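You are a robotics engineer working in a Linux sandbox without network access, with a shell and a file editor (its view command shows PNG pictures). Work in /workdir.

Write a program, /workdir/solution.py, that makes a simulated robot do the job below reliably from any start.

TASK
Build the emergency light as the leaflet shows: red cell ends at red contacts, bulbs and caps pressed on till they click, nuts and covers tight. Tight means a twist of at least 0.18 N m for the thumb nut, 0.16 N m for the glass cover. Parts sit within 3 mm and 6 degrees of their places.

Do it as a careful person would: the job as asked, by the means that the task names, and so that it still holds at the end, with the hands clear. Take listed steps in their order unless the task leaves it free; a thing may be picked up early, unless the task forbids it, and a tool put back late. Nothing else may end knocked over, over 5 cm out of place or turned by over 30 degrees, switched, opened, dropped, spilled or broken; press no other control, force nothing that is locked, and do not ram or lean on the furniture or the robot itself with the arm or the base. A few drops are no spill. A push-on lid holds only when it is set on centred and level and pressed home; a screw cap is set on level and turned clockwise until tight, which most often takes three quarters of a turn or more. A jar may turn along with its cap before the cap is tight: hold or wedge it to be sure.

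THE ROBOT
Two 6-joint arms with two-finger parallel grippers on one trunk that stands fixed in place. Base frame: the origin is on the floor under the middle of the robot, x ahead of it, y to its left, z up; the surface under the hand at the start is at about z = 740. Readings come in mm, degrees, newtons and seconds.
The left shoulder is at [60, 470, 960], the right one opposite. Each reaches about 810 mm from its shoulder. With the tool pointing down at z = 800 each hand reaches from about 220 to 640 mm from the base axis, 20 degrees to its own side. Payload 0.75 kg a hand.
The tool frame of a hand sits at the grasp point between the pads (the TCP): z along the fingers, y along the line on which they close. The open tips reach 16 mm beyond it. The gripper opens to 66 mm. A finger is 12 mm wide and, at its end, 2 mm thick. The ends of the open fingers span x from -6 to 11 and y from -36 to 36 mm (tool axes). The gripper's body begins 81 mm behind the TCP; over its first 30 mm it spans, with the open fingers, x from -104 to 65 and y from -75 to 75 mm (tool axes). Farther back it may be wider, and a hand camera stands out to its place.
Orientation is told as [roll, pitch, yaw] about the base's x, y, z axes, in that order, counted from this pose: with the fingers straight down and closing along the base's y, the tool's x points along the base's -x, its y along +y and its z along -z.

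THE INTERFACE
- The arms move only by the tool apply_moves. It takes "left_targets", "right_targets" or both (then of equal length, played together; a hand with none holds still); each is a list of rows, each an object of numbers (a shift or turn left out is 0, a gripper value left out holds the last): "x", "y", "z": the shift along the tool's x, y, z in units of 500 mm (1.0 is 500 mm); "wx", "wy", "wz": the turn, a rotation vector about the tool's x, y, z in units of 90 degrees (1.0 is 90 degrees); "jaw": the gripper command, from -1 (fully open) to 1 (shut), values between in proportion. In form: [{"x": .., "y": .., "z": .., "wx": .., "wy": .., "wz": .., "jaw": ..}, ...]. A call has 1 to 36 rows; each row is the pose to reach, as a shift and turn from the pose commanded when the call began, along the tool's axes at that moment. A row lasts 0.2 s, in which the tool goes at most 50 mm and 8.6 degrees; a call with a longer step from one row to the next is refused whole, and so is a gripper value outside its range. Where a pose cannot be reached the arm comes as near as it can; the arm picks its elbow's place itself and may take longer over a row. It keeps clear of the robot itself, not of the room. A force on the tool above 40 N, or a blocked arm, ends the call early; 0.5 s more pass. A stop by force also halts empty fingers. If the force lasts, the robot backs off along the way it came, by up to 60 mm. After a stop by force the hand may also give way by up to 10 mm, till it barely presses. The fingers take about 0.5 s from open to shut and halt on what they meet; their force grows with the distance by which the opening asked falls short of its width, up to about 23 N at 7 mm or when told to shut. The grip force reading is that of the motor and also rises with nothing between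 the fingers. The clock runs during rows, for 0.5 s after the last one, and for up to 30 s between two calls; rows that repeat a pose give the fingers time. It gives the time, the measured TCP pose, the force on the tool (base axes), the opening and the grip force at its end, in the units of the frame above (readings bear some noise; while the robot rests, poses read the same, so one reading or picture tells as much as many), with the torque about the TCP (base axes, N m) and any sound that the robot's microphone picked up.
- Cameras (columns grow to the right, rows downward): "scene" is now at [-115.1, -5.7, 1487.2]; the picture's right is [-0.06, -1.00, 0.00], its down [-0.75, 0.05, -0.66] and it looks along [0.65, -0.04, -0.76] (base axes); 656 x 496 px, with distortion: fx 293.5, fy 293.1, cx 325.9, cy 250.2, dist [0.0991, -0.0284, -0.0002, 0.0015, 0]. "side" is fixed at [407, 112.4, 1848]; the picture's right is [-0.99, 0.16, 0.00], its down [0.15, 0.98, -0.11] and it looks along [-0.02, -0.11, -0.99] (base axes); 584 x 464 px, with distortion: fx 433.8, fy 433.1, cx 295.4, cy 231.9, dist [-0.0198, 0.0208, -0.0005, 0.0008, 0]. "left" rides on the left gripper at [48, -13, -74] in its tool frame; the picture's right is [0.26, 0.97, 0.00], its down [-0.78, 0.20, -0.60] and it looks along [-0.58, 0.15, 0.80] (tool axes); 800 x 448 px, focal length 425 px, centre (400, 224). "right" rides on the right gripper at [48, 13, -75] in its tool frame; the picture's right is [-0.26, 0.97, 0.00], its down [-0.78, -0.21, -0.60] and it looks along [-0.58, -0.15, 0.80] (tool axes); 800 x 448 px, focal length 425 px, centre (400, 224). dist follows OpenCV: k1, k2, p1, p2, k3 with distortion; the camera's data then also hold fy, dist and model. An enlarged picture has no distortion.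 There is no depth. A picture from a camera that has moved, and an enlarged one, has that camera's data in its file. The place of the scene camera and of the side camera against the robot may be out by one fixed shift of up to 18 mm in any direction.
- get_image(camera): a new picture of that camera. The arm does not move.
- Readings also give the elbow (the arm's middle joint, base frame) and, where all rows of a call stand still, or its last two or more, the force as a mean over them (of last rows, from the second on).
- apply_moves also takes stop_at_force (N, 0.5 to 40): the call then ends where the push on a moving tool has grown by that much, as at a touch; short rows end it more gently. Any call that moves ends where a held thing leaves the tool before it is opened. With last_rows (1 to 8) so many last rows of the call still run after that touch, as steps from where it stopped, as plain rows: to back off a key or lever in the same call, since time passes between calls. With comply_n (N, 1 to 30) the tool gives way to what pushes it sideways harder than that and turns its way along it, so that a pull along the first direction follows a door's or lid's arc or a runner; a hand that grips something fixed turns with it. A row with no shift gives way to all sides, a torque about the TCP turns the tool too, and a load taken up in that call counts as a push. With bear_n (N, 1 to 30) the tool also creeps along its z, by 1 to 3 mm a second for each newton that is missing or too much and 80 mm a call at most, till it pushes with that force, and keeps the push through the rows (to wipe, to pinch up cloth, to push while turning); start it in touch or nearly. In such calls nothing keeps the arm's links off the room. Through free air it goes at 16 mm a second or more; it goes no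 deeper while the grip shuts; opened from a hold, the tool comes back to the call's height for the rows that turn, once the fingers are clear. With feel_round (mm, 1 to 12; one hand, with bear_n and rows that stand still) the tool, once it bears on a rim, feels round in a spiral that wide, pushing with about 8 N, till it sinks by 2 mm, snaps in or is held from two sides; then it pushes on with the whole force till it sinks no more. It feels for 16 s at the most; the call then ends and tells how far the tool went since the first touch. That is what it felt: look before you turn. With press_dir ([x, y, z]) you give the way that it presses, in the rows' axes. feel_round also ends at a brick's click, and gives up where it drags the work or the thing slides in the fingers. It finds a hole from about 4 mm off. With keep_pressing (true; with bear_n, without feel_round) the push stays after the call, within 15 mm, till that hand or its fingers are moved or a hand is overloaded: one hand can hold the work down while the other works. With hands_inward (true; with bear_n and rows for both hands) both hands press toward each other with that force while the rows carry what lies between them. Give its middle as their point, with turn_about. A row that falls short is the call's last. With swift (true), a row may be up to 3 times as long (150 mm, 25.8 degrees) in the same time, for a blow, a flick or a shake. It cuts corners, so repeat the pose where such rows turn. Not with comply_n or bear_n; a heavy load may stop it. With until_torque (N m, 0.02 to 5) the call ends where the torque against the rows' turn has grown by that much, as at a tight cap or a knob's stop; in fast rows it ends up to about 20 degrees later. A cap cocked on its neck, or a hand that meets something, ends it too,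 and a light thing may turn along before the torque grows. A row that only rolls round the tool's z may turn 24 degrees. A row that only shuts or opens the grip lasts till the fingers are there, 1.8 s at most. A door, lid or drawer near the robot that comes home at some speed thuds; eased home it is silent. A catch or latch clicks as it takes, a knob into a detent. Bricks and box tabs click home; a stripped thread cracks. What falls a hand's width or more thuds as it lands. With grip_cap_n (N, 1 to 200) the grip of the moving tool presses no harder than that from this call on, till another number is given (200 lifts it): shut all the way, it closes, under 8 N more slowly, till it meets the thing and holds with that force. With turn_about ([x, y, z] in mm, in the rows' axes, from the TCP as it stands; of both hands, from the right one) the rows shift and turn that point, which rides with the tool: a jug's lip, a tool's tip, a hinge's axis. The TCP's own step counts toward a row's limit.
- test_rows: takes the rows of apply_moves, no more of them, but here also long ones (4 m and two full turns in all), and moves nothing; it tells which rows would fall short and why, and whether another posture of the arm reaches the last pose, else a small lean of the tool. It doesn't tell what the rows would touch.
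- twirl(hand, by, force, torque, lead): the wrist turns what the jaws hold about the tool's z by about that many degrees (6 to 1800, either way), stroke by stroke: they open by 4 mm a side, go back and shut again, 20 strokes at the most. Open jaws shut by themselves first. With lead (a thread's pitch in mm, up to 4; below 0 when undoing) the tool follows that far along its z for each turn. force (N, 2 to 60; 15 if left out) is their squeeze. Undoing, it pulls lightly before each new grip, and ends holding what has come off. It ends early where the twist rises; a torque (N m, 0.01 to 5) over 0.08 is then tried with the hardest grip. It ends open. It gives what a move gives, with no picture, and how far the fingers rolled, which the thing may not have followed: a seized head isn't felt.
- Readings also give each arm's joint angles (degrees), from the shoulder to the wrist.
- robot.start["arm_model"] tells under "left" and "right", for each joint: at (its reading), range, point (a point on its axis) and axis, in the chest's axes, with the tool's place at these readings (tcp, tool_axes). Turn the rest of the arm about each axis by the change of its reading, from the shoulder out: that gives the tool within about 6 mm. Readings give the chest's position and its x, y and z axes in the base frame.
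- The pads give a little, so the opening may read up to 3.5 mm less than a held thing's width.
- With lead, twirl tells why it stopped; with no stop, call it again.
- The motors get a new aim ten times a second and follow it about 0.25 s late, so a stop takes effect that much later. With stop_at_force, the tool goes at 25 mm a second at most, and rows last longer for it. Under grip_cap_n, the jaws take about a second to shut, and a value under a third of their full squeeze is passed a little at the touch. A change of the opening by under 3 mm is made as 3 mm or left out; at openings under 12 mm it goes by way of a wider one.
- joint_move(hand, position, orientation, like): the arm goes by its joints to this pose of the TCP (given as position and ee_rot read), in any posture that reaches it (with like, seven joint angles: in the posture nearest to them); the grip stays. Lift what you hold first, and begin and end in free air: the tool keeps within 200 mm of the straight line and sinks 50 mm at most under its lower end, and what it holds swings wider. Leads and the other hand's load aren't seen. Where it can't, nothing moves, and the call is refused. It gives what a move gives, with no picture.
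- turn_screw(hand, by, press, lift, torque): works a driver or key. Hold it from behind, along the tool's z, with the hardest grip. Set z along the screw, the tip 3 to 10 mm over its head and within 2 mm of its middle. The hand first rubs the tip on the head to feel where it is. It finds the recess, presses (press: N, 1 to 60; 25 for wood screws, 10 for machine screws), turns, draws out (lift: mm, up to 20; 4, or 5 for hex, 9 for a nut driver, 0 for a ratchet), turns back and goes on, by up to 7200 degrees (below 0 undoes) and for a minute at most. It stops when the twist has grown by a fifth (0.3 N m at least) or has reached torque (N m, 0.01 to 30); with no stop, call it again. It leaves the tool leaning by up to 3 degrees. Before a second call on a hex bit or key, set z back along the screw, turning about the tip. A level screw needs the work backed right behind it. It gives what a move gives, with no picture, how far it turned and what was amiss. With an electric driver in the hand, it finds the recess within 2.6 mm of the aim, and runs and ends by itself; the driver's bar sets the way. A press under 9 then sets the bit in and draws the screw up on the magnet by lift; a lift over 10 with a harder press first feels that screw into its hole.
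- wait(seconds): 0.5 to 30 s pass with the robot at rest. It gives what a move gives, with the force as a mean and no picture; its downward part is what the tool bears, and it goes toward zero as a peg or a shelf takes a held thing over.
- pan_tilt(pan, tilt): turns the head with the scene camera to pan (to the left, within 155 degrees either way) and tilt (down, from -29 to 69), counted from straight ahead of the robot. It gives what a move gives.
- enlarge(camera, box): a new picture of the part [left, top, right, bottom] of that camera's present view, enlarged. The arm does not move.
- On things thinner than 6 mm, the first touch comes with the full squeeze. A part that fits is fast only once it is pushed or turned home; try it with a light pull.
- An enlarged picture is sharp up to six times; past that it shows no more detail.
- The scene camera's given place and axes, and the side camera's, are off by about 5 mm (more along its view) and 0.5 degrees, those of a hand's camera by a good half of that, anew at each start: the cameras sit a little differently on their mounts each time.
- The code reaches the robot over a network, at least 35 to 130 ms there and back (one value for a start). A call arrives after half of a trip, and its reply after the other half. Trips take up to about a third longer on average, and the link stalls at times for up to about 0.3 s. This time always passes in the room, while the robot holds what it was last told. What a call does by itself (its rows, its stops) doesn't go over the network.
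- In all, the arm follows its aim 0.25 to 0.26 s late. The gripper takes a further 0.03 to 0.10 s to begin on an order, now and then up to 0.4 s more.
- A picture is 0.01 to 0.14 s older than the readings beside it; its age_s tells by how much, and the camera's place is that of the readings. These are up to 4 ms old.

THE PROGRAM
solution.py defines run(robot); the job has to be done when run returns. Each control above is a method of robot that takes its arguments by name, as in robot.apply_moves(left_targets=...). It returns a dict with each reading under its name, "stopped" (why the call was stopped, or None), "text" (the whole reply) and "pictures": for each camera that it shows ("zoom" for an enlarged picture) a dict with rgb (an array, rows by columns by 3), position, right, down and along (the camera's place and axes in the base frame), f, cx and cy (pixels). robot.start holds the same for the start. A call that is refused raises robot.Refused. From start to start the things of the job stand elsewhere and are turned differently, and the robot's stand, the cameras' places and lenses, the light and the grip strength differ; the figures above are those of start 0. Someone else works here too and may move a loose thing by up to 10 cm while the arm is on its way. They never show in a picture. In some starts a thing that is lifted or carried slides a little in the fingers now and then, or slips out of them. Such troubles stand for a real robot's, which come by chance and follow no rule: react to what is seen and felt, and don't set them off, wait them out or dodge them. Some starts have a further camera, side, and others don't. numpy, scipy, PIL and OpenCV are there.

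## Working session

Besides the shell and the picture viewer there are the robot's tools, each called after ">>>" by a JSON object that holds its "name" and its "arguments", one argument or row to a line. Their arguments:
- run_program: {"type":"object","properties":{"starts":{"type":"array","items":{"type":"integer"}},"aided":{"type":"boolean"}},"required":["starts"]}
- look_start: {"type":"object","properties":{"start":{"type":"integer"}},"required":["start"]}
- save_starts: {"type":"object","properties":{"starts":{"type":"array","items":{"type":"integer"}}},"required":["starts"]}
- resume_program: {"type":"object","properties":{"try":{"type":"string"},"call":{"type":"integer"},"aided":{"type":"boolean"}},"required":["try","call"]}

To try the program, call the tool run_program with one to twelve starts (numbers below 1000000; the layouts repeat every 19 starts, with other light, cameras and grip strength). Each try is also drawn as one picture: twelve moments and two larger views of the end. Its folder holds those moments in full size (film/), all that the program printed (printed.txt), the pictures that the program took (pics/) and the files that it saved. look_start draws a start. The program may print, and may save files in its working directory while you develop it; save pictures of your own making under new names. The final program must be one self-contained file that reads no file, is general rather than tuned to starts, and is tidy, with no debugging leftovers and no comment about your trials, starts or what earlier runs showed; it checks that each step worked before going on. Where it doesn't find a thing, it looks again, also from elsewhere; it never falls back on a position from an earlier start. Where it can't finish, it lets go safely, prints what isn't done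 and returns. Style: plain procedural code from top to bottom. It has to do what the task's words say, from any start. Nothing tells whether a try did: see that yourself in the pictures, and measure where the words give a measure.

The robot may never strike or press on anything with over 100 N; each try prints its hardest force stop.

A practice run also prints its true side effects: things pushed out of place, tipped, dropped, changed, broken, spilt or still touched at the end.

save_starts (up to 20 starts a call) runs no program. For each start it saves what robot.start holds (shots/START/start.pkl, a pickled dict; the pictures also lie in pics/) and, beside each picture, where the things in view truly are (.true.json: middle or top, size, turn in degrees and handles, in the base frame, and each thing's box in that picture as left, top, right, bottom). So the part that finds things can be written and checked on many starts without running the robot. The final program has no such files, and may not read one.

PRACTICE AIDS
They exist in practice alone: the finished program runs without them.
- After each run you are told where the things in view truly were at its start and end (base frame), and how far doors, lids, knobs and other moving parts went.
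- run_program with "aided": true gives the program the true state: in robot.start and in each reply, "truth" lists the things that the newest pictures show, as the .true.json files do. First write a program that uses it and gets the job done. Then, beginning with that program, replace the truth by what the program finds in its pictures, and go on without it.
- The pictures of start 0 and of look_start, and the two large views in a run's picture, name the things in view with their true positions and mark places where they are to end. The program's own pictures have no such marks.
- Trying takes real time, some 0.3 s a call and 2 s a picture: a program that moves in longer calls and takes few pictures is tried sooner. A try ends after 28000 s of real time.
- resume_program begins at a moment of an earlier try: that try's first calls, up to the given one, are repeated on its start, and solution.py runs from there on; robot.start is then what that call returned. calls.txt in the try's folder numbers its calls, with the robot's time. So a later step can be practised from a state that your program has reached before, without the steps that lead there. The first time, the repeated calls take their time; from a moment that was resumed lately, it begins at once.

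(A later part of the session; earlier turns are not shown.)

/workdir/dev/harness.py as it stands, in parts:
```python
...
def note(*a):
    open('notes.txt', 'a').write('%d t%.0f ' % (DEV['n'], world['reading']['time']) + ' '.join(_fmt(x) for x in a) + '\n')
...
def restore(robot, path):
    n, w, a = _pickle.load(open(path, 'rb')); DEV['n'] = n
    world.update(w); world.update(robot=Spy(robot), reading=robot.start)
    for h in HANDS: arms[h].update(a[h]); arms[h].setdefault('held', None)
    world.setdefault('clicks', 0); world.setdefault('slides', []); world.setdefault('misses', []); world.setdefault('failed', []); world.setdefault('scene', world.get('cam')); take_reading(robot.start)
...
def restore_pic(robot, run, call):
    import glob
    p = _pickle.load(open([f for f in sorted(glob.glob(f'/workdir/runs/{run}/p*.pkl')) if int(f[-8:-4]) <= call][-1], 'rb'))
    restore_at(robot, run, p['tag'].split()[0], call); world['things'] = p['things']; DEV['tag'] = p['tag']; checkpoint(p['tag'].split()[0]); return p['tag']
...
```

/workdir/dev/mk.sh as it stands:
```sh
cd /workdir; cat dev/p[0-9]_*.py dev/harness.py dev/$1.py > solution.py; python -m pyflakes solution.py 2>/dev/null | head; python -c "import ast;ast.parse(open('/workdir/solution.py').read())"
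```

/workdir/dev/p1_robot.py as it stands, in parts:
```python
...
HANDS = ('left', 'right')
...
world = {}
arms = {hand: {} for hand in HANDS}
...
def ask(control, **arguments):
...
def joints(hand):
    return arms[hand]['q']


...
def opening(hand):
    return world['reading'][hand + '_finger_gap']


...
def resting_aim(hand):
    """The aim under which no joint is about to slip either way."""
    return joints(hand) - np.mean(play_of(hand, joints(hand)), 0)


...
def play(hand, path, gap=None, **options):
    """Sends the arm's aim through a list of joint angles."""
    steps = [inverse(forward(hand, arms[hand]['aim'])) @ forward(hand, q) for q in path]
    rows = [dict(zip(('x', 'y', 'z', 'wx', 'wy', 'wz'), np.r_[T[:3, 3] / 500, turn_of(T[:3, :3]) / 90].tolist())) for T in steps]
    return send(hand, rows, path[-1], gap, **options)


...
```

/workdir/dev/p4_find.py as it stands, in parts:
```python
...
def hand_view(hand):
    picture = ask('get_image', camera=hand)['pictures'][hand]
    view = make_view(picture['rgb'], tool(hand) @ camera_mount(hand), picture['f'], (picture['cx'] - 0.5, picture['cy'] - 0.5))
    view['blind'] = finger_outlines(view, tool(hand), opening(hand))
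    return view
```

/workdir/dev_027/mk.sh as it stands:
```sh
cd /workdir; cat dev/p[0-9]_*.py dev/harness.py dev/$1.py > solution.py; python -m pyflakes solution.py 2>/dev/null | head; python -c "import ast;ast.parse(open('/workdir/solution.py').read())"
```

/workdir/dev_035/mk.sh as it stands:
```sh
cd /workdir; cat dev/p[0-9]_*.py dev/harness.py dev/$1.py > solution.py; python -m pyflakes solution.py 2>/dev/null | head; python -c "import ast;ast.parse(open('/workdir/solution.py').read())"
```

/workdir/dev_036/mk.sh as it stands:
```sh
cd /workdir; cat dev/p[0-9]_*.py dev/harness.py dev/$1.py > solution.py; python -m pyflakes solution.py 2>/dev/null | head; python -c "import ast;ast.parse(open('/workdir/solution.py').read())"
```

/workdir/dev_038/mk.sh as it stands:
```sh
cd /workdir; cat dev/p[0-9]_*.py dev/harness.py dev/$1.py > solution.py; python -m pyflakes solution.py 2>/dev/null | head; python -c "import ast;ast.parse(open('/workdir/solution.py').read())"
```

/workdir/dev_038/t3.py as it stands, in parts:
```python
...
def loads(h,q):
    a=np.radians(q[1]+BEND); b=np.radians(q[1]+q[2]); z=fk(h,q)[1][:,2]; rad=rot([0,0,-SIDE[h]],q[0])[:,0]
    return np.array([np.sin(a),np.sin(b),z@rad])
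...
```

```bash
cd /workdir && python - <<'E'
import json
for l in open('runs/043_start49/log.jsonl'):
    d=json.loads(l)
    if d.get('n') in (518,519):
        print(d['r']['text'][-420:]); print({k:v for k,v in d['r'].items() if k!='text' and not k.startswith(('left','right'))}); print()
E
cat > dev/t62.py <<'E'
# relax calls after set_in: how far does the tool rise?
import json,sys,glob,re,numpy as np
np.set_printoptions(precision=2,suppress=True,linewidth=200)
rows=[]
for run in sorted(glob.glob('/workdir/runs/03[5-9]_*')+glob.glob('/workdir/runs/04*_*')):
    try: L={d['n']:d for d in map(json.loads,open(run+'/log.jsonl')) if 'r' in d}; N=open(run+'/notes.txt').read().split('\n')
    except Exception as e: continue
    kind=None
    for line in N:
        w=line.split()
        if len(w)>3 and w[2]=='=====': kind=w[3]; hand='left' if ' left' in line else 'right'
        if len(w)>3 and w[2]=='in' and w[3].isdigit() and kind in('thumb','glass'):
            n=int(w[0])
            if n+2 not in L or L[n+1]['name']!='apply_moves': continue
            a,b=L[n]['r'],L[n+1]['r']
            qa,qb=np.delete(a[hand+'_joint angles'],2),np.delete(b[hand+'_joint angles'],2)
            rows.append((b[hand+'_position'][2]-a[hand+'_position'][2],run[-11:],n,kind,qa-np.array(L[n+1]['aim'][hand]),qb-np.array(L[n+2]['aim'][hand]),np.array(a[hand+'_wrist_force']),np.array(b[hand+'_wrist_force']), qa))
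rows.sort(key=lambda r:-r[0])
print(len(rows), np.percentile([r[0] for r in rows],[5,25,50,75,95]))
for r in rows[:14]: print('%.1f'%r[0],*r[1:4],r[4][1:5],r[5][1:5],r[6],r[7],r[8][1:3])
E
python dev/t62.py
```

```text
0]
right_wrist_force: [-0.7, 0.4, 0.1]
right_torque: [0.03, 0.03, -0.01]
right_finger_gap: 65.8
right_gripper_force: 0.1
right_joint angles: [-46.4, -5.5, 0.0, 115.7, -2.4, 70.3, -16.7]
right_elbow: [81.0, -492.1, 1264.0]
left joints allow a turn about the tool's z of: [170.0, -170.0]
chest position: [-0.1, -0.0, 959.9]
chest axes: [[1.0, 0.0, 0.0002], [0.0, 1.0, 0.0], [-0.0002, 0.0, 1.0]]
head pan, tilt: [1.0, 55.3]
{'stopped': None, 'time': 1050.6, 'chest position': [-0.1, -0.0, 959.9], 'chest axes': [[1.0, 0.0, 0.0002], [0.0, 1.0, 0.0], [-0.0002, 0.0, 1.0]], 'head pan, tilt': [1.0, 55.3]}

29.0]
right_wrist_force: [-0.1, -0.7, -0.7]
right_torque: [-0.04, -0.01, -0.01]
right_finger_gap: 65.8
right_gripper_force: 0.0
right_joint angles: [-46.4, -5.5, 0.0, 115.7, -2.4, 70.3, -16.7]
right_elbow: [81.0, -492.1, 1264.0]
left joints allow a turn about the tool's z of: [170.0, -170.0]
chest position: [-0.0, -0.0, 959.9]
chest axes: [[1.0, 0.0, 0.0], [0.0, 1.0, 0.0], [0.0, 0.0, 1.0]]
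head pan, tilt: [1.0, 55.3]
{'stopped': None, 'time': 1051.7, 'chest position': [-0.0, -0.0, 959.9], 'chest axes': [[1.0, 0.0, 0.0], [0.0, 1.0, 0.0], [0.0, 0.0, 1.0]], 'head pan, tilt': [1.0, 55.3]}

160 [-0.1   0.    0.1   0.2   1.43]
8.6 035_start32 724 glass [ 0.07 -0.85 -0.1   0.79] [ 2.26  0.77 -0.11 -0.11] [ 2.1 -2.8  6. ] [ 5.1 -7.3 -7.6] [57.7 39.7]
5.7 036_start46 687 glass [-0.24  0.06 -0.23  0.07] [ 2.02  0.88 -0.08 -0.2 ] [-0.6 -0.3  7.9] [ 5.4  9.  -7.9] [47.9 59.3]
5.2 043_start49 518 thumb [ 0.19 -0.53 -0.16  0.94] [ 1.14 -0.77  0.01  0.91] [-1.9  0.8  7.8] [-9.3  9.8 -0.2] [41.4 74.8]
4.9 036_start46 682 glass [-0.29  0.08 -0.14  0.16] [ 2.09  0.83 -0.1  -0.24] [1.2 0.4 6.4] [ 1.6  1.6 -8.2] [49.7 55.6]
3.8 036_start42 284 thumb [-0.55 -0.12  0.08  0.47] [ 1.79  0.75  0.08 -0.2 ] [-0.1  1.  12.4] [ 1.8 -0.1 -9.2] [32.  90.4]
3.8 036_start41 434 thumb [-0.27 -0.47  0.28  1.13] [ 1.87  0.19  0.13 -0.18] [-2.  -2.6 12.3] [ 9.6 10.8 -7.9] [36.3 82.7]
3.5 036_start41 439 thumb [-0.37 -0.31 -0.28  0.48] [ 1.87  0.73 -0.07 -0.21] [-0.7 -2.8 12.6] [ 2.2  0.7 -8.9] [36.2 82.8]
2.0 036_start41 450 thumb [ 0.46 -0.62  0.08  0.64] [ 1.18  0.09 -0.01  0.42] [1.4 1.2 5.6] [-10.4 -10.   -1.3] [50.8 57.5]
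1.4 036_start36 371 thumb [ 0.36 -0.55  0.14  0.84] [ 1.53 -0.34 -0.1   0.79] [ 0.3 -1.1  8.9] [-12.4 -16.4  -1.5] [52.5 52.3]
1.3 037_start57 409 thumb [-0.51 -0.27 -0.04  0.55] [1.2  0.09 0.03 0.36] [-0.8 -1.  11.4] [-5.1 -7.9 -4.5] [47.8 60.8]
1.2 037_start51 456 thumb [ 0.12 -0.21  0.21  0.66] [1.16 0.24 0.   0.5 ] [0.7 1.3 7.6] [-1.2 -1.9 -1.6] [44.5 68.4]
0.9 037_start53 451 thumb [-0.16 -0.81 -0.03  0.74] [ 1.18  0.24 -0.02  0.29] [ 2.  -1.  11.5] [-1.9  1.9 -2.4] [47.8 60.4]
0.9 035_start23 432 thumb [ 0.31 -0.3  -0.07  0.74] [ 1.45 -0.05 -0.02  0.42] [-14.2 -15.    7.4] [-10.7 -11.   -2. ] [55.6 47. ]
0.9 037_start38 309 thumb [ 0.11 -0.21  0.22  0.74] [1.16 0.09 0.07 0.37] [-6.1  3.5  8.9] [-10.6   8.   -0.7] [36.5 83.6]
```

```bash
cd /workdir && cat dev/full.py; cat dev/e23.py; ls runs/043_start49/*.pkl | grep state; cat > dev/e24.py <<'E'

def run(robot):
    restore_pic(robot, '043_start49', 518)
    h = 'left'
    def say(w): note(w, joints(h), np.array(world['reading'][h + '_position']), np.array(world['reading'][h + '_wrist_force']), (joints(h) - arms[h]['aim']) * 10, opening(h))
    say('start')
    ask('wait', seconds=1.0); say('wait')
    hand_view(h)
    first, last = arms[h]['aim'].copy(), resting_aim(h)
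    for s in (0.25, 0.5, 0.75, 1.0):
        play(h, [first + (last - first) * s] * 2); say(s)
    ask('wait', seconds=2.0); say('wait')
    hand_view(h)
E
sh dev/mk.sh e24
```

```text
_run, _complete = run, complete
def complete(name):
    checkpoint(name.split()[0]); DEV['tag']=name; _complete(name)
def run(robot):
    _run(Spy(robot)); note('END', _time.time()-DEV['t0'], _time.process_time())
def run(robot):
    restore(robot, '/workdir/runs/042_start49/state_end.pkl'); go_on('thumb nut')
```

>>> {"name": "resume_program", "arguments": {
  "try": "043_start49",
  "call": 518
}}

```text
start 49: the program crashed; ended at 1051 s after 0 calls; force stops 0; side effects: em nut2 is still touched; picture: runs/044_start49/film.png
truly, at the start (base frame, mm): emergency light housing middle [464.0, -49.0, 770.0], turned -90.0 degrees; battery cell middle [508.0, 414.0, 749.0], turned -96.0 degrees; battery cell middle [663.0, 239.0, 749.0], turned -125.0 degrees; battery cell middle [503.0, 197.0, 754.0], turned -10.0 degrees; battery cell middle [496.0, 156.0, 754.0], turned -10.0 degrees; charger module middle [610.0, 128.0, 754.0], turned -9.0 degrees; mains terminal middle [375.0, 163.0, 749.0], turned -147.0 degrees; surge module middle [405.0, 338.0, 752.0], turned -163.0 degrees; front plate middle [288.0, -35.0, 765.0], turned -83.0 degrees; spot reflector middle [616.0, -9.0, 757.0], turned -104.0 degrees; spot reflector middle [606.0, -380.0, 757.0], turned -85.0 degrees; thumb nut middle [320.0, 159.0, 752.0], turned 45.0 degrees; spot bulb middle [427.0, -229.0, 753.0], turned -154.0 degrees; glass cover middle [528.0, -319.0, 760.0], turned -11.0 degrees; thumb nut middle [266.0, 264.0, 752.0], turned -52.0 degrees; spot bulb middle [430.0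, -319.0, 753.0], turned 68.0 degrees
truly, at the end (base frame, mm): emergency light housing middle [431.0, -4.0, 770.0], turned -91.0 degrees; front plate middle [432.0, -5.0, 797.0], turned -91.0 degrees; spot reflector middle [616.0, -9.0, 757.0], turned -104.0 degrees; spot reflector middle [606.0, -380.0, 757.0], turned -85.0 degrees; thumb nut middle [399.0, 188.0, 752.0], turned -164.0 degrees; spot bulb middle [349.0, -239.0, 753.0], turned 120.0 degrees; glass cover middle [367.0, -441.0, 760.0], turned 124.0 degrees; thumb nut middle [434.0, 126.0, 807.0], turned -61.0 degrees; spot bulb middle [430.0, -319.0, 753.0], turned 68.0 degrees; glass cover middle [468.0, -438.0, 760.0], turned 138.0 degrees; button cap middle [383.0, -329.0, 748.0], turned -93.0 degrees; pilot cap middle [311.0, -298.0, 748.0], turned -99.0 degrees; cell cradle middle [507.0, 220.0, 745.0], turned -100.0 degrees; lid rest middle [288.0, -35.0, 746.0], turned -83.0 degrees; leaflet middle [786.0, -47.0, 873.0], turned -95.0 degrees
Traceback (most recent call last):
  File "solution.py", line 2117, in run
    restore_pic(robot, '043_start49', 518)
    ~~~~~~~~~~~^^^^^^^^^^^^^^^^^^^^^^^^^^^
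  File "solution.py", line 2108, in restore_pic
    restore_at(robot, run, p['tag'].split()[0], call); world['things'] = p['things']; DEV['tag'] = p['tag']; checkpoint(p['tag'].split()[0]); return p['tag']
                           ~~~~~~~~~~~~~~~~^^^
IndexError: list index out of range
```

```bash
cd /workdir && python - <<'E'
s=open('dev/e24.py').read().replace("    restore_pic(robot, '043_start49', 518)\n","""    restore(robot, '/workdir/runs/042_start49/state_end.pkl')
    d = next(d for d in map(_json.loads, open('/workdir/runs/043_start49/log.jsonl')) if d['n'] == 519)
    for h in HANDS: arms[h]['aim'] = np.array(d['aim'][h])
""")
open('dev/e24.py','w').write(s)
E
sh dev/mk.sh e24
```

```text
(no output)
```

>>> {"name": "resume_program", "arguments": {
  "try": "043_start49",
  "call": 518
}}

```text
start 49: the program ran to its end; ended at 1059 s after 8 calls; force stops 0; side effects: em nut2 is still touched; picture: runs/045_start49/film.png
truly, at the start (base frame, mm): emergency light housing middle [464.0, -49.0, 770.0], turned -90.0 degrees; battery cell middle [508.0, 414.0, 749.0], turned -96.0 degrees; battery cell middle [663.0, 239.0, 749.0], turned -125.0 degrees; battery cell middle [503.0, 197.0, 754.0], turned -10.0 degrees; battery cell middle [496.0, 156.0, 754.0], turned -10.0 degrees; charger module middle [610.0, 128.0, 754.0], turned -9.0 degrees; mains terminal middle [375.0, 163.0, 749.0], turned -147.0 degrees; surge module middle [405.0, 338.0, 752.0], turned -163.0 degrees; front plate middle [288.0, -35.0, 765.0], turned -83.0 degrees; spot reflector middle [616.0, -9.0, 757.0], turned -104.0 degrees; spot reflector middle [606.0, -380.0, 757.0], turned -85.0 degrees; thumb nut middle [320.0, 159.0, 752.0], turned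 45.0 degrees; spot bulb middle [427.0, -229.0, 753.0], turned -154.0 degrees; glass cover middle [528.0, -319.0, 760.0], turned -11.0 degrees; thumb nut middle [266.0, 264.0, 752.0], turned -52.0 degrees; spot bulb middle [430.0, -319.0, 753.0], turned 68.0 degrees
truly, at the end (base frame, mm): emergency light housing middle [431.0, -4.0, 770.0], turned -91.0 degrees; front plate middle [432.0, -5.0, 797.0], turned -91.0 degrees; spot reflector middle [616.0, -9.0, 757.0], turned -104.0 degrees; spot reflector middle [606.0, -380.0, 757.0], turned -85.0 degrees; thumb nut middle [399.0, 188.0, 752.0], turned -164.0 degrees; spot bulb middle [349.0, -239.0, 753.0], turned 120.0 degrees; glass cover middle [367.0, -441.0, 760.0], turned 124.0 degrees; thumb nut middle [434.0, 126.0, 807.0], turned -61.0 degrees; spot bulb middle [430.0, -319.0, 753.0], turned 68.0 degrees; glass cover middle [468.0, -438.0, 760.0], turned 138.0 degrees; button cap middle [383.0, -329.0, 748.0], turned -93.0 degrees; pilot cap middle [311.0, -298.0, 748.0], turned -99.0 degrees; cell cradle middle [507.0, 220.0, 745.0], turned -100.0 degrees; lid rest middle [288.0, -35.0, 746.0], turned -83.0 degrees; leaflet middle [786.0, -47.0, 873.0], turned -95.0 degrees
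```

```bash
cd /workdir && cat runs/045_start49/notes.txt
```

```text
456 t1051 start [44.2 41.4 74.8 -3.9 63.9 -2.7] [435.8 121.7 814.0] [-1.5 0.1 9.2] [2.5 1.7 -5.4 -1.6 9.0 -0.3] 24.20
457 t1052 wait [44.2 41.4 74.8 -3.9 63.8 -2.7] [435.8 121.7 813.9] [-1.5 0.7 9.4] [2.5 1.7 -5.1 -1.6 8.4 -0.3] 24.20
459 t1053 0.25 [44.2 41.4 74.8 -3.9 63.9 -2.7] [435.8 121.8 813.9] [-12.4 11.1 5.5] [1.8 4.2 -3.0 -1.2 6.8 -0.3] 24.20
460 t1054 0.50 [44.2 41.6 74.4 -3.9 64.4 -2.7] [435.9 121.8 814.0] [-5.0 4.5 2.7] [1.2 8.7 -4.9 -1.0 9.9 -0.3] 24.20
461 t1056 0.75 [44.2 41.6 74.3 -3.9 64.5 -2.7] [435.9 121.8 814.0] [-10.8 9.7 -0.3] [0.6 11.5 -3.3 -0.5 8.5 -0.3] 24.20
462 t1057 1.00 [44.2 41.6 74.3 -3.9 64.5 -2.7] [435.9 121.8 814.0] [2.1 -0.9 -1.5] [-0.0 13.9 -1.0 -0.1 6.2 -0.2] 24.20
463 t1059 wait [44.2 41.6 74.4 -3.9 64.4 -2.7] [435.9 121.8 814.1] [0.2 -0.4 -1.6] [-0.0 13.7 -0.7 -0.1 5.8 -0.2] 24.20
```

```bash
cd /workdir && cat > dev/t63.py <<'E'
import sys,glob,re,numpy as np
np.set_printoptions(precision=1,suppress=True,linewidth=200)
rows=[]
for run in sorted(glob.glob('/workdir/runs/03[3-9]_*')+glob.glob('/workdir/runs/04*_*')):
    try: N=open(run+'/notes.txt').read().split('\n')
    except Exception as e: continue
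    kind=None;k=0
    for line in N:
        w=line.replace('[','').replace(']','').split()
        if len(w)>3 and w[2]=='=====': kind=w[3];k=0
        if len(w)>3 and w[2]=='stroke':
            rows.append((run[-11:],int(w[0]),kind,k,float(w[4]),np.array(w[5:8],float),float(w[10]),w[11])); k+=1
for kind in('thumb','glass'):
  for first in (1,0):
    R=[r for r in rows if r[2]==kind and (r[3]==0)==first]
    lat=np.array([np.hypot(*r[5][:2]) for r in R]); z=np.array([r[5][2]-r[4] for r in R])
    print(kind,'first' if first else 'later',len(R),'lat',np.percentile(lat,[5,50,90,97,100]),'z',np.percentile(z,[0,5,50,90,97,100]))
    for r in sorted(R,key=lambda r:-(r[5][2]-r[4]))[:5]: print('   ',*r)
    for r in sorted(R,key=lambda r:-np.hypot(*r[5][:2]))[:3]: print('   L',*r)
E
python dev/t63.py; awk '$1>=425 && $1<=475' runs/036_start41/notes.txt | cut -c1-150
```

```text
thumb first 84 lat [0.5 1.4 2.6 4.  9.4] z [-1.1 -0.6  0.5  2.2  3.3  6.3]
    043_start49 520 thumb 0 5.56 [-1.8 -9.2 11.9] -0.02 False
    035_start26 362 thumb 0 5.57 [ 1.4 -1.   9.7] 0.06 False
    036_start41 452 thumb 0 5.54 [-4.6 -1.4  8.9] -0.01 False
    038_start50 343 thumb 0 5.57 [-0.7  0.5  8.9] -0.04 False
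    035_start23 434 thumb 0 5.55 [-0.7  0.6  8.6] -0.04 False
   L 043_start49 520 thumb 0 5.56 [-1.8 -9.2 11.9] -0.02 False
   L 038_start34 489 thumb 0 5.57 [-5.1  0.3  6.3] 0.06 False
   L 036_start41 452 thumb 0 5.54 [-4.6 -1.4  8.9] -0.01 False
thumb later 620 lat [ 0.4  1.5  3.3  4.9 10.7] z [-6.7 -2.1 -0.   1.8  2.8  6.5]
    038_start55 424 thumb 7 0.0 [1.8 0.8 6.5] 0.21 True
    036_start45 400 thumb 5 1.13 [2.5 0.3 5.5] 0.02 False
    034_start39 394 thumb 6 0.25 [-2.2  2.8  4.2] 0.02 False
    037_start53 501 thumb 2 3.71 [1.8 0.8 7.4] 0.08 False
    037_start52 322 thumb 5 1.11 [1.1 0.4 4.7] 0.01 False
   L 034_start30 513 thumb 6 0.82 [-5.2 -9.4  0.4] -0.03 True
   L 035_start23 327 thumb 8 0.43 [-9.7 -3.2 -0.4] 0.01 True
   L 034_start39 399 thumb 7 0.0 [-4.5  8.9 -0.3] -0.08 True
glass first 76 lat [0.1 0.8 2.3 4.5 6.9] z [-1.   0.1  0.9  2.2  3.6  4.1]
    036_start46 693 glass 0 4.1 [2.8 4.8 8.2] 0.02 False
    035_start26 740 glass 0 4.56 [-1.3 -4.6  8.2] 0.0 True
    036_start48 792 glass 0 4.08 [-0.9 -0.7  7.7] -0.02 False
    035_start33 732 glass 0 4.09 [-0.1 -0.2  7.7] -0.02 False
    034_start25 819 glass 0 4.09 [-0.9 -0.2  7.3] 0.03 False
   L 037_start54 704 glass 0 4.1 [ 6.5 -2.3  5.7] 0.16 True
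   L 036_start46 693 glass 0 4.1 [2.8 4.8 8.2] 0.02 False
   L 035_start26 740 glass 0 4.56 [-1.3 -4.6  8.2] 0.0 True
glass later 254 lat [ 0.4  1.2  3.8  5.  12.4] z [-4.1 -2.1  1.1  2.7  3.2  5.7]
    037_start51 699 glass 4 0.0 [-1.9 -3.3  5.7] -0.15 True
    035_start31 675 glass 3 0.98 [-1.5  5.9  5.2] 0.04 False
    036_start47 812 glass 4 0.0 [-3.1 -1.9  4.1] -0.15 True
    038_start51 705 glass 2 1.17 [-0.9  0.   4.7] 0.06 False
    037_start54 723 glass 3 0.38 [-1.9  7.4  3.9] 0.05 False
   L 034_start39 772 glass 3 0.0 [-11.8  -3.7   0.2] -0.32 True
   L 037_start54 723 glass 3 0.38 [-1.9  7.4  3.9] 0.05 False
   L 034_start22 714 glass 3 0.0 [ 1.4 -6.   2.4] -0.07 True
426 t721 in hand 0.81 [-0.1 0.0 -0.1 0.3 0.6 -0.0] 24.30 4 0.00 0
426 t721 route 2 14.14
429 t724 work 0.91 [-1.4 0.1 0.3 -0.1 -0.0 -0.0]
432 t726 work 0.87 [-0.2 0.6 -0.4 0.0 -0.0 0.1]
434 t729 in 0 [-0.2 -0.2 15.0 0.0 0.2 -0.1] [0.2 1.2 10.1 0.2 0.1 -0.1] [-2.0 -2.6 12.3]
436 t730 work 0.84 [0.5 -0.1 0.3 -0.0 -0.0 -0.1]
439 t733 in 1 [0.6 -1.1 14.7 -0.1 -0.1 -0.2] [3.1 1.3 10.8 0.4 -0.6 0.1] [-0.7 -2.8 12.6]
441 t734 in hand 0.70 [1.2 -0.2 0.2 -0.2 8.5 0.0] 24.30 44 0.67 2
441 t734 work 0.89 [-0.2 -0.2 -0.1 -0.0 0.0 0.0]
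444 t739 in 2 [-0.0 0.5 15.4 0.4 0.3 -0.0] [2.6 0.4 11.1 0.3 -0.7 -0.2] [-0.1 -1.1 13.4]
445 t756 felt [0.8 -14.8 -5.2 1.1 -0.9 0.3]
447 t757 in hand 0.66 [-4.4 -1.6 2.3 -0.7 -26.9 -0.1] 24.20 92 0.18 2
447 t757 work 0.90 [-0.0 -0.0 0.3 -0.1 0.0 -0.0]
450 t765 in 3 [-0.1 0.1 15.2 0.0 0.0 0.3] [0.7 1.2 5.0 0.1 0.0 0.1] [1.4 1.2 5.6]
452 t768 stroke 159.89 5.54 [-4.6 -1.4 8.9 -26.5 -42.6] -0.01 False
455 t773 work 0.69 [0.2 0.7 -0.9 -0.0 -0.1 -0.1]
457 t777 TROUBLE the right hand has no proper hold of the thumb nut
464 t787 survey work 0.85
464 t787 survey ((glaver [492.0 -465.0] 0.96) (glaver [525.0 -293.0] 0.95) (bululb [364.0 -236.0] 0.94) (bululb [440.0 -269.0] 0.94) (redcap [280.0 -3
466 t794 work 0.91 [0.2 0.7 -0.7 0.0 -0.1 0.0]
469 t797 closed 5.10 25.60 [0.6 -0.5 0.1 0.1 -0.1 -0.1] 31.70
469 t797 TROUBLE the right hand has no proper hold of the thumb nut
```

```bash
cd /workdir && cat dev/p3*.py dev/p4*.py
```

```text
# ---------------------------------------------------------------- the things of the job, in mm

FLOOR_Z, WALL_Z, STUD_X, LAMP_X, PEG_Y, PLATE_Z, BLOCK_Z = 12.6, 44.0, 130.0, 62.0, 16.0, 4.0, 19.9
CELL_X = (-86.0, -53.0, -20.0, 13.0)
POCKETS = {'surge module': (83.0, 28.0, 11.6, 14.6), 'mains terminal': (83.0, -26.0, 11.6, 18.6), 'charger module': (46.0, 0.0, 9.6, 35.6)}
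ALONG_X = frame(turn(y=90), (0, 0, 9))


def housing_shape():
    solids = [box(FLOOR, 0, 0, 4.5, FLOOR_Z, 111, 56)]
    for s in (-1, 1):
        solids += [box(ORANGE, 0, 58 * s, 4, WALL_Z, 115, 2), box(ORANGE, 113 * s, 0, 4, WALL_Z, 2, 60),
                   box(ORANGE, 122.5 * s, 0, 30.5, WALL_Z, 7.5, 12), tube(ORANGE, STUD_X * s, 0, 30.5, WALL_Z, 12),
                   tube(STEEL, STUD_X * s, 0, WALL_Z, 59.8, 3)]
        for i, x in enumerate(CELL_X):
            solids.append(box(RED if (s > 0) == (i % 2 == 0) else BLACK, x, 36.27 * s, FLOOR_Z, FLOOR_Z + 14.4, 7.56, 2.65))
            solids += [box(BLACK, x + side, 22 * s, FLOOR_Z, FLOOR_Z + 8.7, 1.25, 2.7) for side in (-10.9, 10.9)]
        for x, y, a, b in POCKETS.values():
            solids += [box(BLACK, x + (a + 0.87) * s, y, FLOOR_Z, FLOOR_Z + 4.05, 0.87, b + 1.73),
                       box(BLACK, x, y + (b + 0.87) * s, FLOOR_Z, FLOOR_Z + 4.05, a + 1.73, 0.87)]
    return solids


def plate_shape():
    solids = [box(ORANGE, 0, 0, 0, PLATE_Z, 115, 60), box(ORANGE, 0, 0, PLATE_Z, BLOCK_Z, 12, 28), box(RED, 0, -42.2, PLATE_Z, PLATE_Z + 0.1, 15, 6)]
    for s in (-1, 1):
        solids += [box(ORANGE, 120.6 * s, 0, 0, PLATE_Z, 5.6, 12), tube(ORANGE, STUD_X * s, 0, 0, PLATE_Z, 12, 4),
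                   box(ORANGE, 128.1 * s, 7.9, 0, PLATE_Z, 1.9, 4.1), box(ORANGE, 128.1 * s, -7.9, 0, PLATE_Z, 1.9, 4.1),
                   tube(ORANGE, LAMP_X * s, 0, PLATE_Z, 13.7, 24, 21.3), tube(STEEL, LAMP_X * s, 0, 13.7, 13.8, 24, 21.3),
                   tube(WHITE, LAMP_X * s, 0, PLATE_Z, 11, 6), tube(STEEL, 0, PEG_Y * s, BLOCK_Z, 25.6, 3.4),
                   tube(GREEN if s > 0 else RED, 0, PEG_Y * s, BLOCK_Z, BLOCK_Z + 0.1, 10.4)]
    return solids


def part(solids, half, height, keys, count, fold, model=np.eye(4), rough=None):
    """Half sizes and height as it stands, telling materials, how many there are, and after how many degrees it looks the same."""
    return dict(solids=np.array(solids, float), rough=np.array(rough or solids, float), half=half, height=height, keys=keys, count=count, fold=fold, model=model)


KINDS = {
    'housing': part(housing_shape(), (142, 60), 44, [ORANGE, FLOOR], 1, 360),
    'front plate': part(plate_shape(), (142, 60), 20, [ORANGE], 1, 360),
    'cell': part([tube(TABLE, 0, 0, -32.4, -32.3, 8.9), tube(GREEN, 0, 0, -32.3, 20.6, 9), tube(RED, 0, 0, 20.6, 32.3, 9)],
                 (32.5, 9), 18, [GREEN], 4, 360, ALONG_X),
    'charger module': part([box(BLACK, 0, 0, 0, 27.3, 8.95, 34.95)], (9, 35), 28, [BLACK], 1, 180),
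    'surge module': part([box(BLUE, 0, 0, 0, 23.5, 10.8, 13.75)], (11, 14), 24, [BLUE], 1, 180),
    'mains terminal': part([box(WHITE, 0, 0, 0, 17.9, 10.9, 17.9)] + [tube(BRASS, x, y, 17.9, 18.6, 3.2) for x in (-5, 5) for y in (-11, 0, 11)],
                           (11, 18), 18, [WHITE], 1, 180),
    'thumb nut': part([tube(BRASS, 0, 0, 13, 23.5, 12.55, 3.7), tube(BLACK, 0, 0, 13, 23.4, 3.7), tube(BRASS, 0, 0, 2.5, 13, 7.3), tube(BRASS, 0, 0, 0, 2.5, 8.9)],
                      (12.8, 12.8), 24, [BRASS], 2, 0),
    'green cap': part([tube(GREEN, 0, 0, z0, z1, radius) for z0, z1, radius in
                       ((0, 11.7, 7.8), (11.7, 13.5, 7.1), (13.5, 15.1, 5.9), (15.1, 16.1, 4.4), (16.1, 16.8, 2.5))], (7.8, 7.8), 17, [GREEN], 1, 0),
    'red cap': part([tube(RED, 0, 0, 0, 11.8, 9.5), tube(RED, 0, 0, 11.8, 14.8, 7.5)], (9.5, 9.5), 15, [RED], 1, 0),
    'bulb': part([tube(WHITE, 0, 0, 0, 25.8, 14.85), tube(YELLOW, 0, 0, 25.8, 25.9, 8.25)], (15, 15), 26, [WHITE, YELLOW], 2, 0),
    'reflector': part([tube(MIRROR, 0, 0, 0, 33.9, 20.8, 19.9), tube(SHADE, 0, 0, 0, 33.9, 19.9, 18.95), tube(STEEL, 0, 0, 33.9, 34, 20.8, 18.95),
                       tube(SHADE, 0, 0, 0, 1, 18.95, 16.8)],
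                      (20.5, 20.5), 34, [SHADE, BLACK], 2, 0, rough=[tube(TABLE, 0, 0, 0, 33.9, 19.4), tube(SHADE, 0, 0, 33.9, 34, 19.4)]),
    'glass cover': part([tube(BLACK, 0, 0, 0, 20, 28.0, 24.2), tube(BLACK, 0, 0, 20, 39.9, 28.4, 23.2), tube(GLASS, 0, 0, 39.9, 40, 23.9),
                         tube(GLASS, 0, 0, 36.5, 36.6, 23.6)],
                        (28.5, 28.5), 40, [BLACK, GLASS], 2, 0)}

# A finger as two convex pieces: the blade and the knuckle, with y counted from its gripping face.
FINGER = (np.array([(x, y, 16) for x in (-3.3, 8.5) for y in (0, 2)] + [(x, y, -55) for x in (-16.5, 26) for y in (0.5, 27)], float),
          np.array([(23, 3, -38.5), (23, 15, -38.5), (34, 3, -58), (34, 48, -58), (-10, 3, -55), (-10, 34, -55)], float))


def finger_outlines(view, T, gap):
    return [cv2.convexHull(project(view, carry(T, (piece + (0, gap / 2, 0)) * (1, s, 1))).astype(np.float32))[:, 0]
            for piece in FINGER for s in (-1, 1)]


# ---------------------------------------------------------------- finding things

PLATFORM_X, PLATFORM_Z, STAND_Z = 172.0, 833.0, 12.0


def plan_view(views, low, high):
    """The views of one camera as one picture that looks straight down, with a pixel for each millimetre of the table."""
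    eye = views[0]['T'][:3, 3]
    T, f = frame(np.diag([1.0, -1.0, -1.0]), eye), eye[2] - TABLE_Z
    nearest = max(low[0], eye[0] + (PLATFORM_X + 3 - eye[0]) * f / max(eye[2] - PLATFORM_Z, 1) if eye[0] < PLATFORM_X else PLATFORM_X)
    x, y = np.meshgrid(np.arange(int(min(nearest, high[0] - 40)), int(high[0])), np.arange(int(high[1]), int(low[1]), -1))
    ground = np.stack([x, y, np.full(x.shape, TABLE_Z)], -1)
    rgb, seen = np.zeros(x.shape + (3,), np.uint8), np.zeros(x.shape, bool)
    gain = np.median([view['gain'] for view in views], 0)
    for view in views:
        clear = np.ones(view['rgb'].shape[:2], np.uint8)
        for hull in view['blind']:
            cv2.fillConvexPoly(clear, hull.astype(np.int32), 0)
        pixels = project(view, ground).astype(np.float32)
        inside = cv2.remap(cv2.erode(clear, np.ones((9, 9)), borderValue=0), pixels, None, cv2.INTER_NEAREST) > 0
        rgb[inside & ~seen] = sample(cv2.blur(view['rgb'], (2, 2) if view['f'] > 1.8 * f else (1, 1)), pixels)[inside & ~seen]
        seen |= inside
    plan = make_view(rgb, T, f, (eye[0] - x[0, 0], y[0, 0] - eye[1]), gain=gain)
    return dict(plan, seen=seen, rough=True)


def likeness(plan, materials):
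    """From 0 to 1 for each pixel: how much it looks like one of the materials."""
    best = 0
    for tint in plan['tints'][list(materials)].reshape(-1, 3):
        off = cv2.transform((plan['tint'] - tint) ** 2, np.float32([[1 / 0.4 ** 2, 1 / 0.22 ** 2, 1 / 0.22 ** 2]]))
        best = np.maximum(best, 1 / (1 + off * off / 4))
    return best * plan['seen']


def bare_table(plan):
    """The pixels that show the table top, in light or in shade."""
    off = plan['tint'] - plan['tints'][TABLE, 0]
    return plan['seen'] & (off[..., 0] > -0.75) & (off[..., 0] < 0.35) & (np.abs(off[..., 1]) < 0.2) & (np.abs(off[..., 2]) < 0.15)


def table_top(plan):
    """The pixels within the table's edges, as far as they show."""
    bare = cv2.morphologyEx(bare_table(plan).astype(np.uint8), cv2.MORPH_OPEN, np.ones((21, 21)), borderValue=0)
    return cv2.fillConvexPoly(np.zeros_like(bare), cv2.convexHull(cv2.findNonZero(bare)), 1) > 0 if bare.any() else bare > 0


def body(thing, rough=False):
    kind = KINDS[thing['kind']]
    return kind['rough' if rough else 'solids'], thing['pose'] @ kind['model']


def reach_of(thing):
    return float(np.hypot(*KINDS[thing['kind']]['half'])) if KINDS[thing['kind']]['fold'] else KINDS[thing['kind']]['half'][0]


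def neighbours(thing, things):
    """The shapes of the things that are near enough to hide this one or to lie behind it."""
    return [body(other) for other in things if other is not thing
            and np.linalg.norm(other['pose'][:2, 3] - thing['pose'][:2, 3]) < reach_of(other) + reach_of(thing) + 45]


def refit(views, thing, things, spread, reaches, **options):
    """Fits a thing to the views; gives its pose and the share of its edges that were found."""
    T, quality, _ = fit(views, *body(thing, 'rough' in views[0]), neighbours(thing, things), spread, reaches, **options)
    return T @ inverse(KINDS[thing['kind']]['model']), quality


def covered(plan, things):
    """The pixels that the things take up."""
    mask = np.zeros(plan['seen'].shape, np.uint8)
    for thing in things:
        (a, b), height = KINDS[thing['kind']]['half'], KINDS[thing['kind']]['height']
        hulls = [[(x, y, z) for x in (-a, a) for y in (-b, b) for z in (0, height)]]
        if a > 100:
            hulls = [[(x, y, z) for x in (-c, c) for y in (-d, d) for z in (0, height)] for c, d in ((115, 60), (142, 12))]
        elif not KINDS[thing['kind']]['fold']:
            hulls = [[(a * np.cos(t), a * np.sin(t), z) for t in np.arange(0, 6.3, 0.5) for z in (0, height)]]
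        for hull in hulls:
            cv2.fillConvexPoly(mask, cv2.convexHull(project(plan, carry(thing['pose'], hull)).round().astype(np.int32)), 1)
    return mask > 0


def detect(plan, name, known, foot=None):
    """Candidates of one kind in a plan view, best first: patches of its colours whose edges fit its shape."""
    kind = KINDS[name]
    narrow, wide, large = min(kind['half']), max(kind['half']), max(kind['half']) > 100
    bare = bare_table(plan)
    own = likeness(plan, kind['keys']) * (table_top(plan) & ~bare) * (cv2.dilate(covered(plan, known).astype(np.uint8), np.ones((3, 3))) == 0)
    spot = min(0.55 * narrow + 0.15 * wide, 35)
    density, surround = (cv2.GaussianBlur(own.astype(np.float32), (0, 0), width, borderType=cv2.BORDER_CONSTANT) for width in (spot, min(2.5 * spot, 80)))
    table = cv2.blur(bare.astype(np.float32), (int(2.6 * wide + 30),) * 2)
    promise = (density - 0.8 * surround) * np.minimum(table + 0.1, 0.6)
    peaks = (promise >= cv2.dilate(promise, np.ones((int(1.5 * narrow) | 1,) * 2))) & (density > 0.15) & (table > 0.12)
    rows, columns = np.nonzero(peaks)
    order = np.argsort(-promise[peaks])[:3 if large else kind['count'] + 5]
    foot = foot or TABLE_Z + {'front plate': STAND_Z, 'cell': 2}.get(name, 0)
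    found = []
    for pixel in np.c_[columns, rows][order]:
        x, y, _ = on_level(plan, pixel, foot + (1.0 if name == 'reflector' else 0.6) * kind['height'])
        guesses = [dict(kind=name, pose=level(x, y, foot, yaw)) for yaw in np.arange(0, kind['fold'] or 1, 10 if large else 15)]
        others = neighbours(guesses[0], known)
        tries = [shift_search(plan, *body(guess, True), others, *((72, 6.0, 140) if large else (12 + 0.25 * wide, 2.0, 70))) for guess in guesses]
        fits = []
        for _, T in sorted(tries, key=lambda t: -t[0])[:4 if large else 3]:
            thing = dict(kind=name, pose=T @ inverse(kind['model']))
            thing['pose'], thing['score'] = refit([plan], thing, known, (30, 30, 30, 0.3, 0.3, 8) if large else (9, 9, 0.5, 0.3, 0.3, 8),
                                                  (10, 7, 5, 3) if large else (4, 3), spacing=4.0 if large else 2.5)
            fits.append(thing)
        found.append(max(fits, key=lambda thing: thing['score']))
    return sorted(found, key=lambda thing: -thing['score'])


def overlap(thing, other):
    """Whether two things would stand in each other."""
    for a, b in ((thing, other), (other, thing)):
        inside = np.abs(carry(inverse(b['pose']), a['pose'][:3, 3])[:2]) - KINDS[b['kind']]['half']
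        if inside.max() < 0.6 * min(KINDS[a['kind']]['half']) and not (min(KINDS[b['kind']]['half']) > 50 and inside[0] > -25):
            return True
    return False


def standing(thing):
    """A candidate's score, less a share for each time that a hand has looked for it there in vain."""
    return thing['score'] - 0.2 * sum(miss['kind'] == thing['kind'] and overlap(miss, thing) for miss in world['misses'])


def recognise(plan, names, known):
    """The things of these kinds that a plan view shows besides the known ones: the surest are taken first."""
    found = []
    for group in [['front plate'], ['housing'], ['glass cover', 'cell', 'bulb', 'mains terminal', 'surge module'],
                  ['charger module', 'thumb nut', 'green cap', 'red cap', 'reflector']]:
        wanted = [name for name in group if name in names and sum(thing['kind'] == name for thing in known) < KINDS[name]['count']]
        candidates = [thing for name in wanted for thing in detect(plan, name, known + found)]
        for thing in sorted(candidates, key=standing, reverse=True):
            room = KINDS[thing['kind']]['count'] - sum(other['kind'] == thing['kind'] for other in known + found)
            if room > 0 and standing(thing) > 0.5 and not any(overlap(thing, other) for other in known + found):
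                found.append(thing)
    return found


def scene_views():
    """Enlarged pictures of the scene camera that together cover the table."""
    camera = world['scene']
    corners = carry(inverse(camera_pose(camera)), [(x, y, TABLE_Z) for x in (175, 500, 830) for y in (-620, 0, 720)])
    lens = np.array([[camera['f'], 0, camera['cx']], [0, camera['f'], camera['cy']], [0, 0, 1]])
    pixels = cv2.projectPoints(corners, np.zeros(3), np.zeros(3), lens, np.array(camera.get('dist', np.zeros(5))))[0][:, 0]
    size = np.array(camera['rgb'].shape[1::-1])
    low, high = np.maximum(pixels.min(0), 0), np.minimum(pixels.max(0), size)
    tiles = np.ceil((high - low) / (0.72 * camera['f'])).astype(int)
    views = []
    for tile in np.ndindex(*tiles):
        corner = low + (high - low) * tile / tiles
        area = np.r_[np.maximum(corner - 3, 0), np.minimum(corner + (high - low) / tiles + 3, size)]
        picture = ask('enlarge', camera='scene', box=area.tolist())['pictures']['zoom']
        views.append(make_view(picture['rgb'], shifted(camera_pose(picture), world['scene_shift']), picture['f'], (picture['cx'] - 0.5, picture['cy'] - 0.5)))
    return views


def hand_view(hand):
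    picture = ask('get_image', camera=hand)['pictures'][hand]
    view = make_view(picture['rgb'], tool(hand) @ camera_mount(hand), picture['f'], (picture['cx'] - 0.5, picture['cy'] - 0.5))
    view['blind'] = finger_outlines(view, tool(hand), opening(hand))
    return view
```

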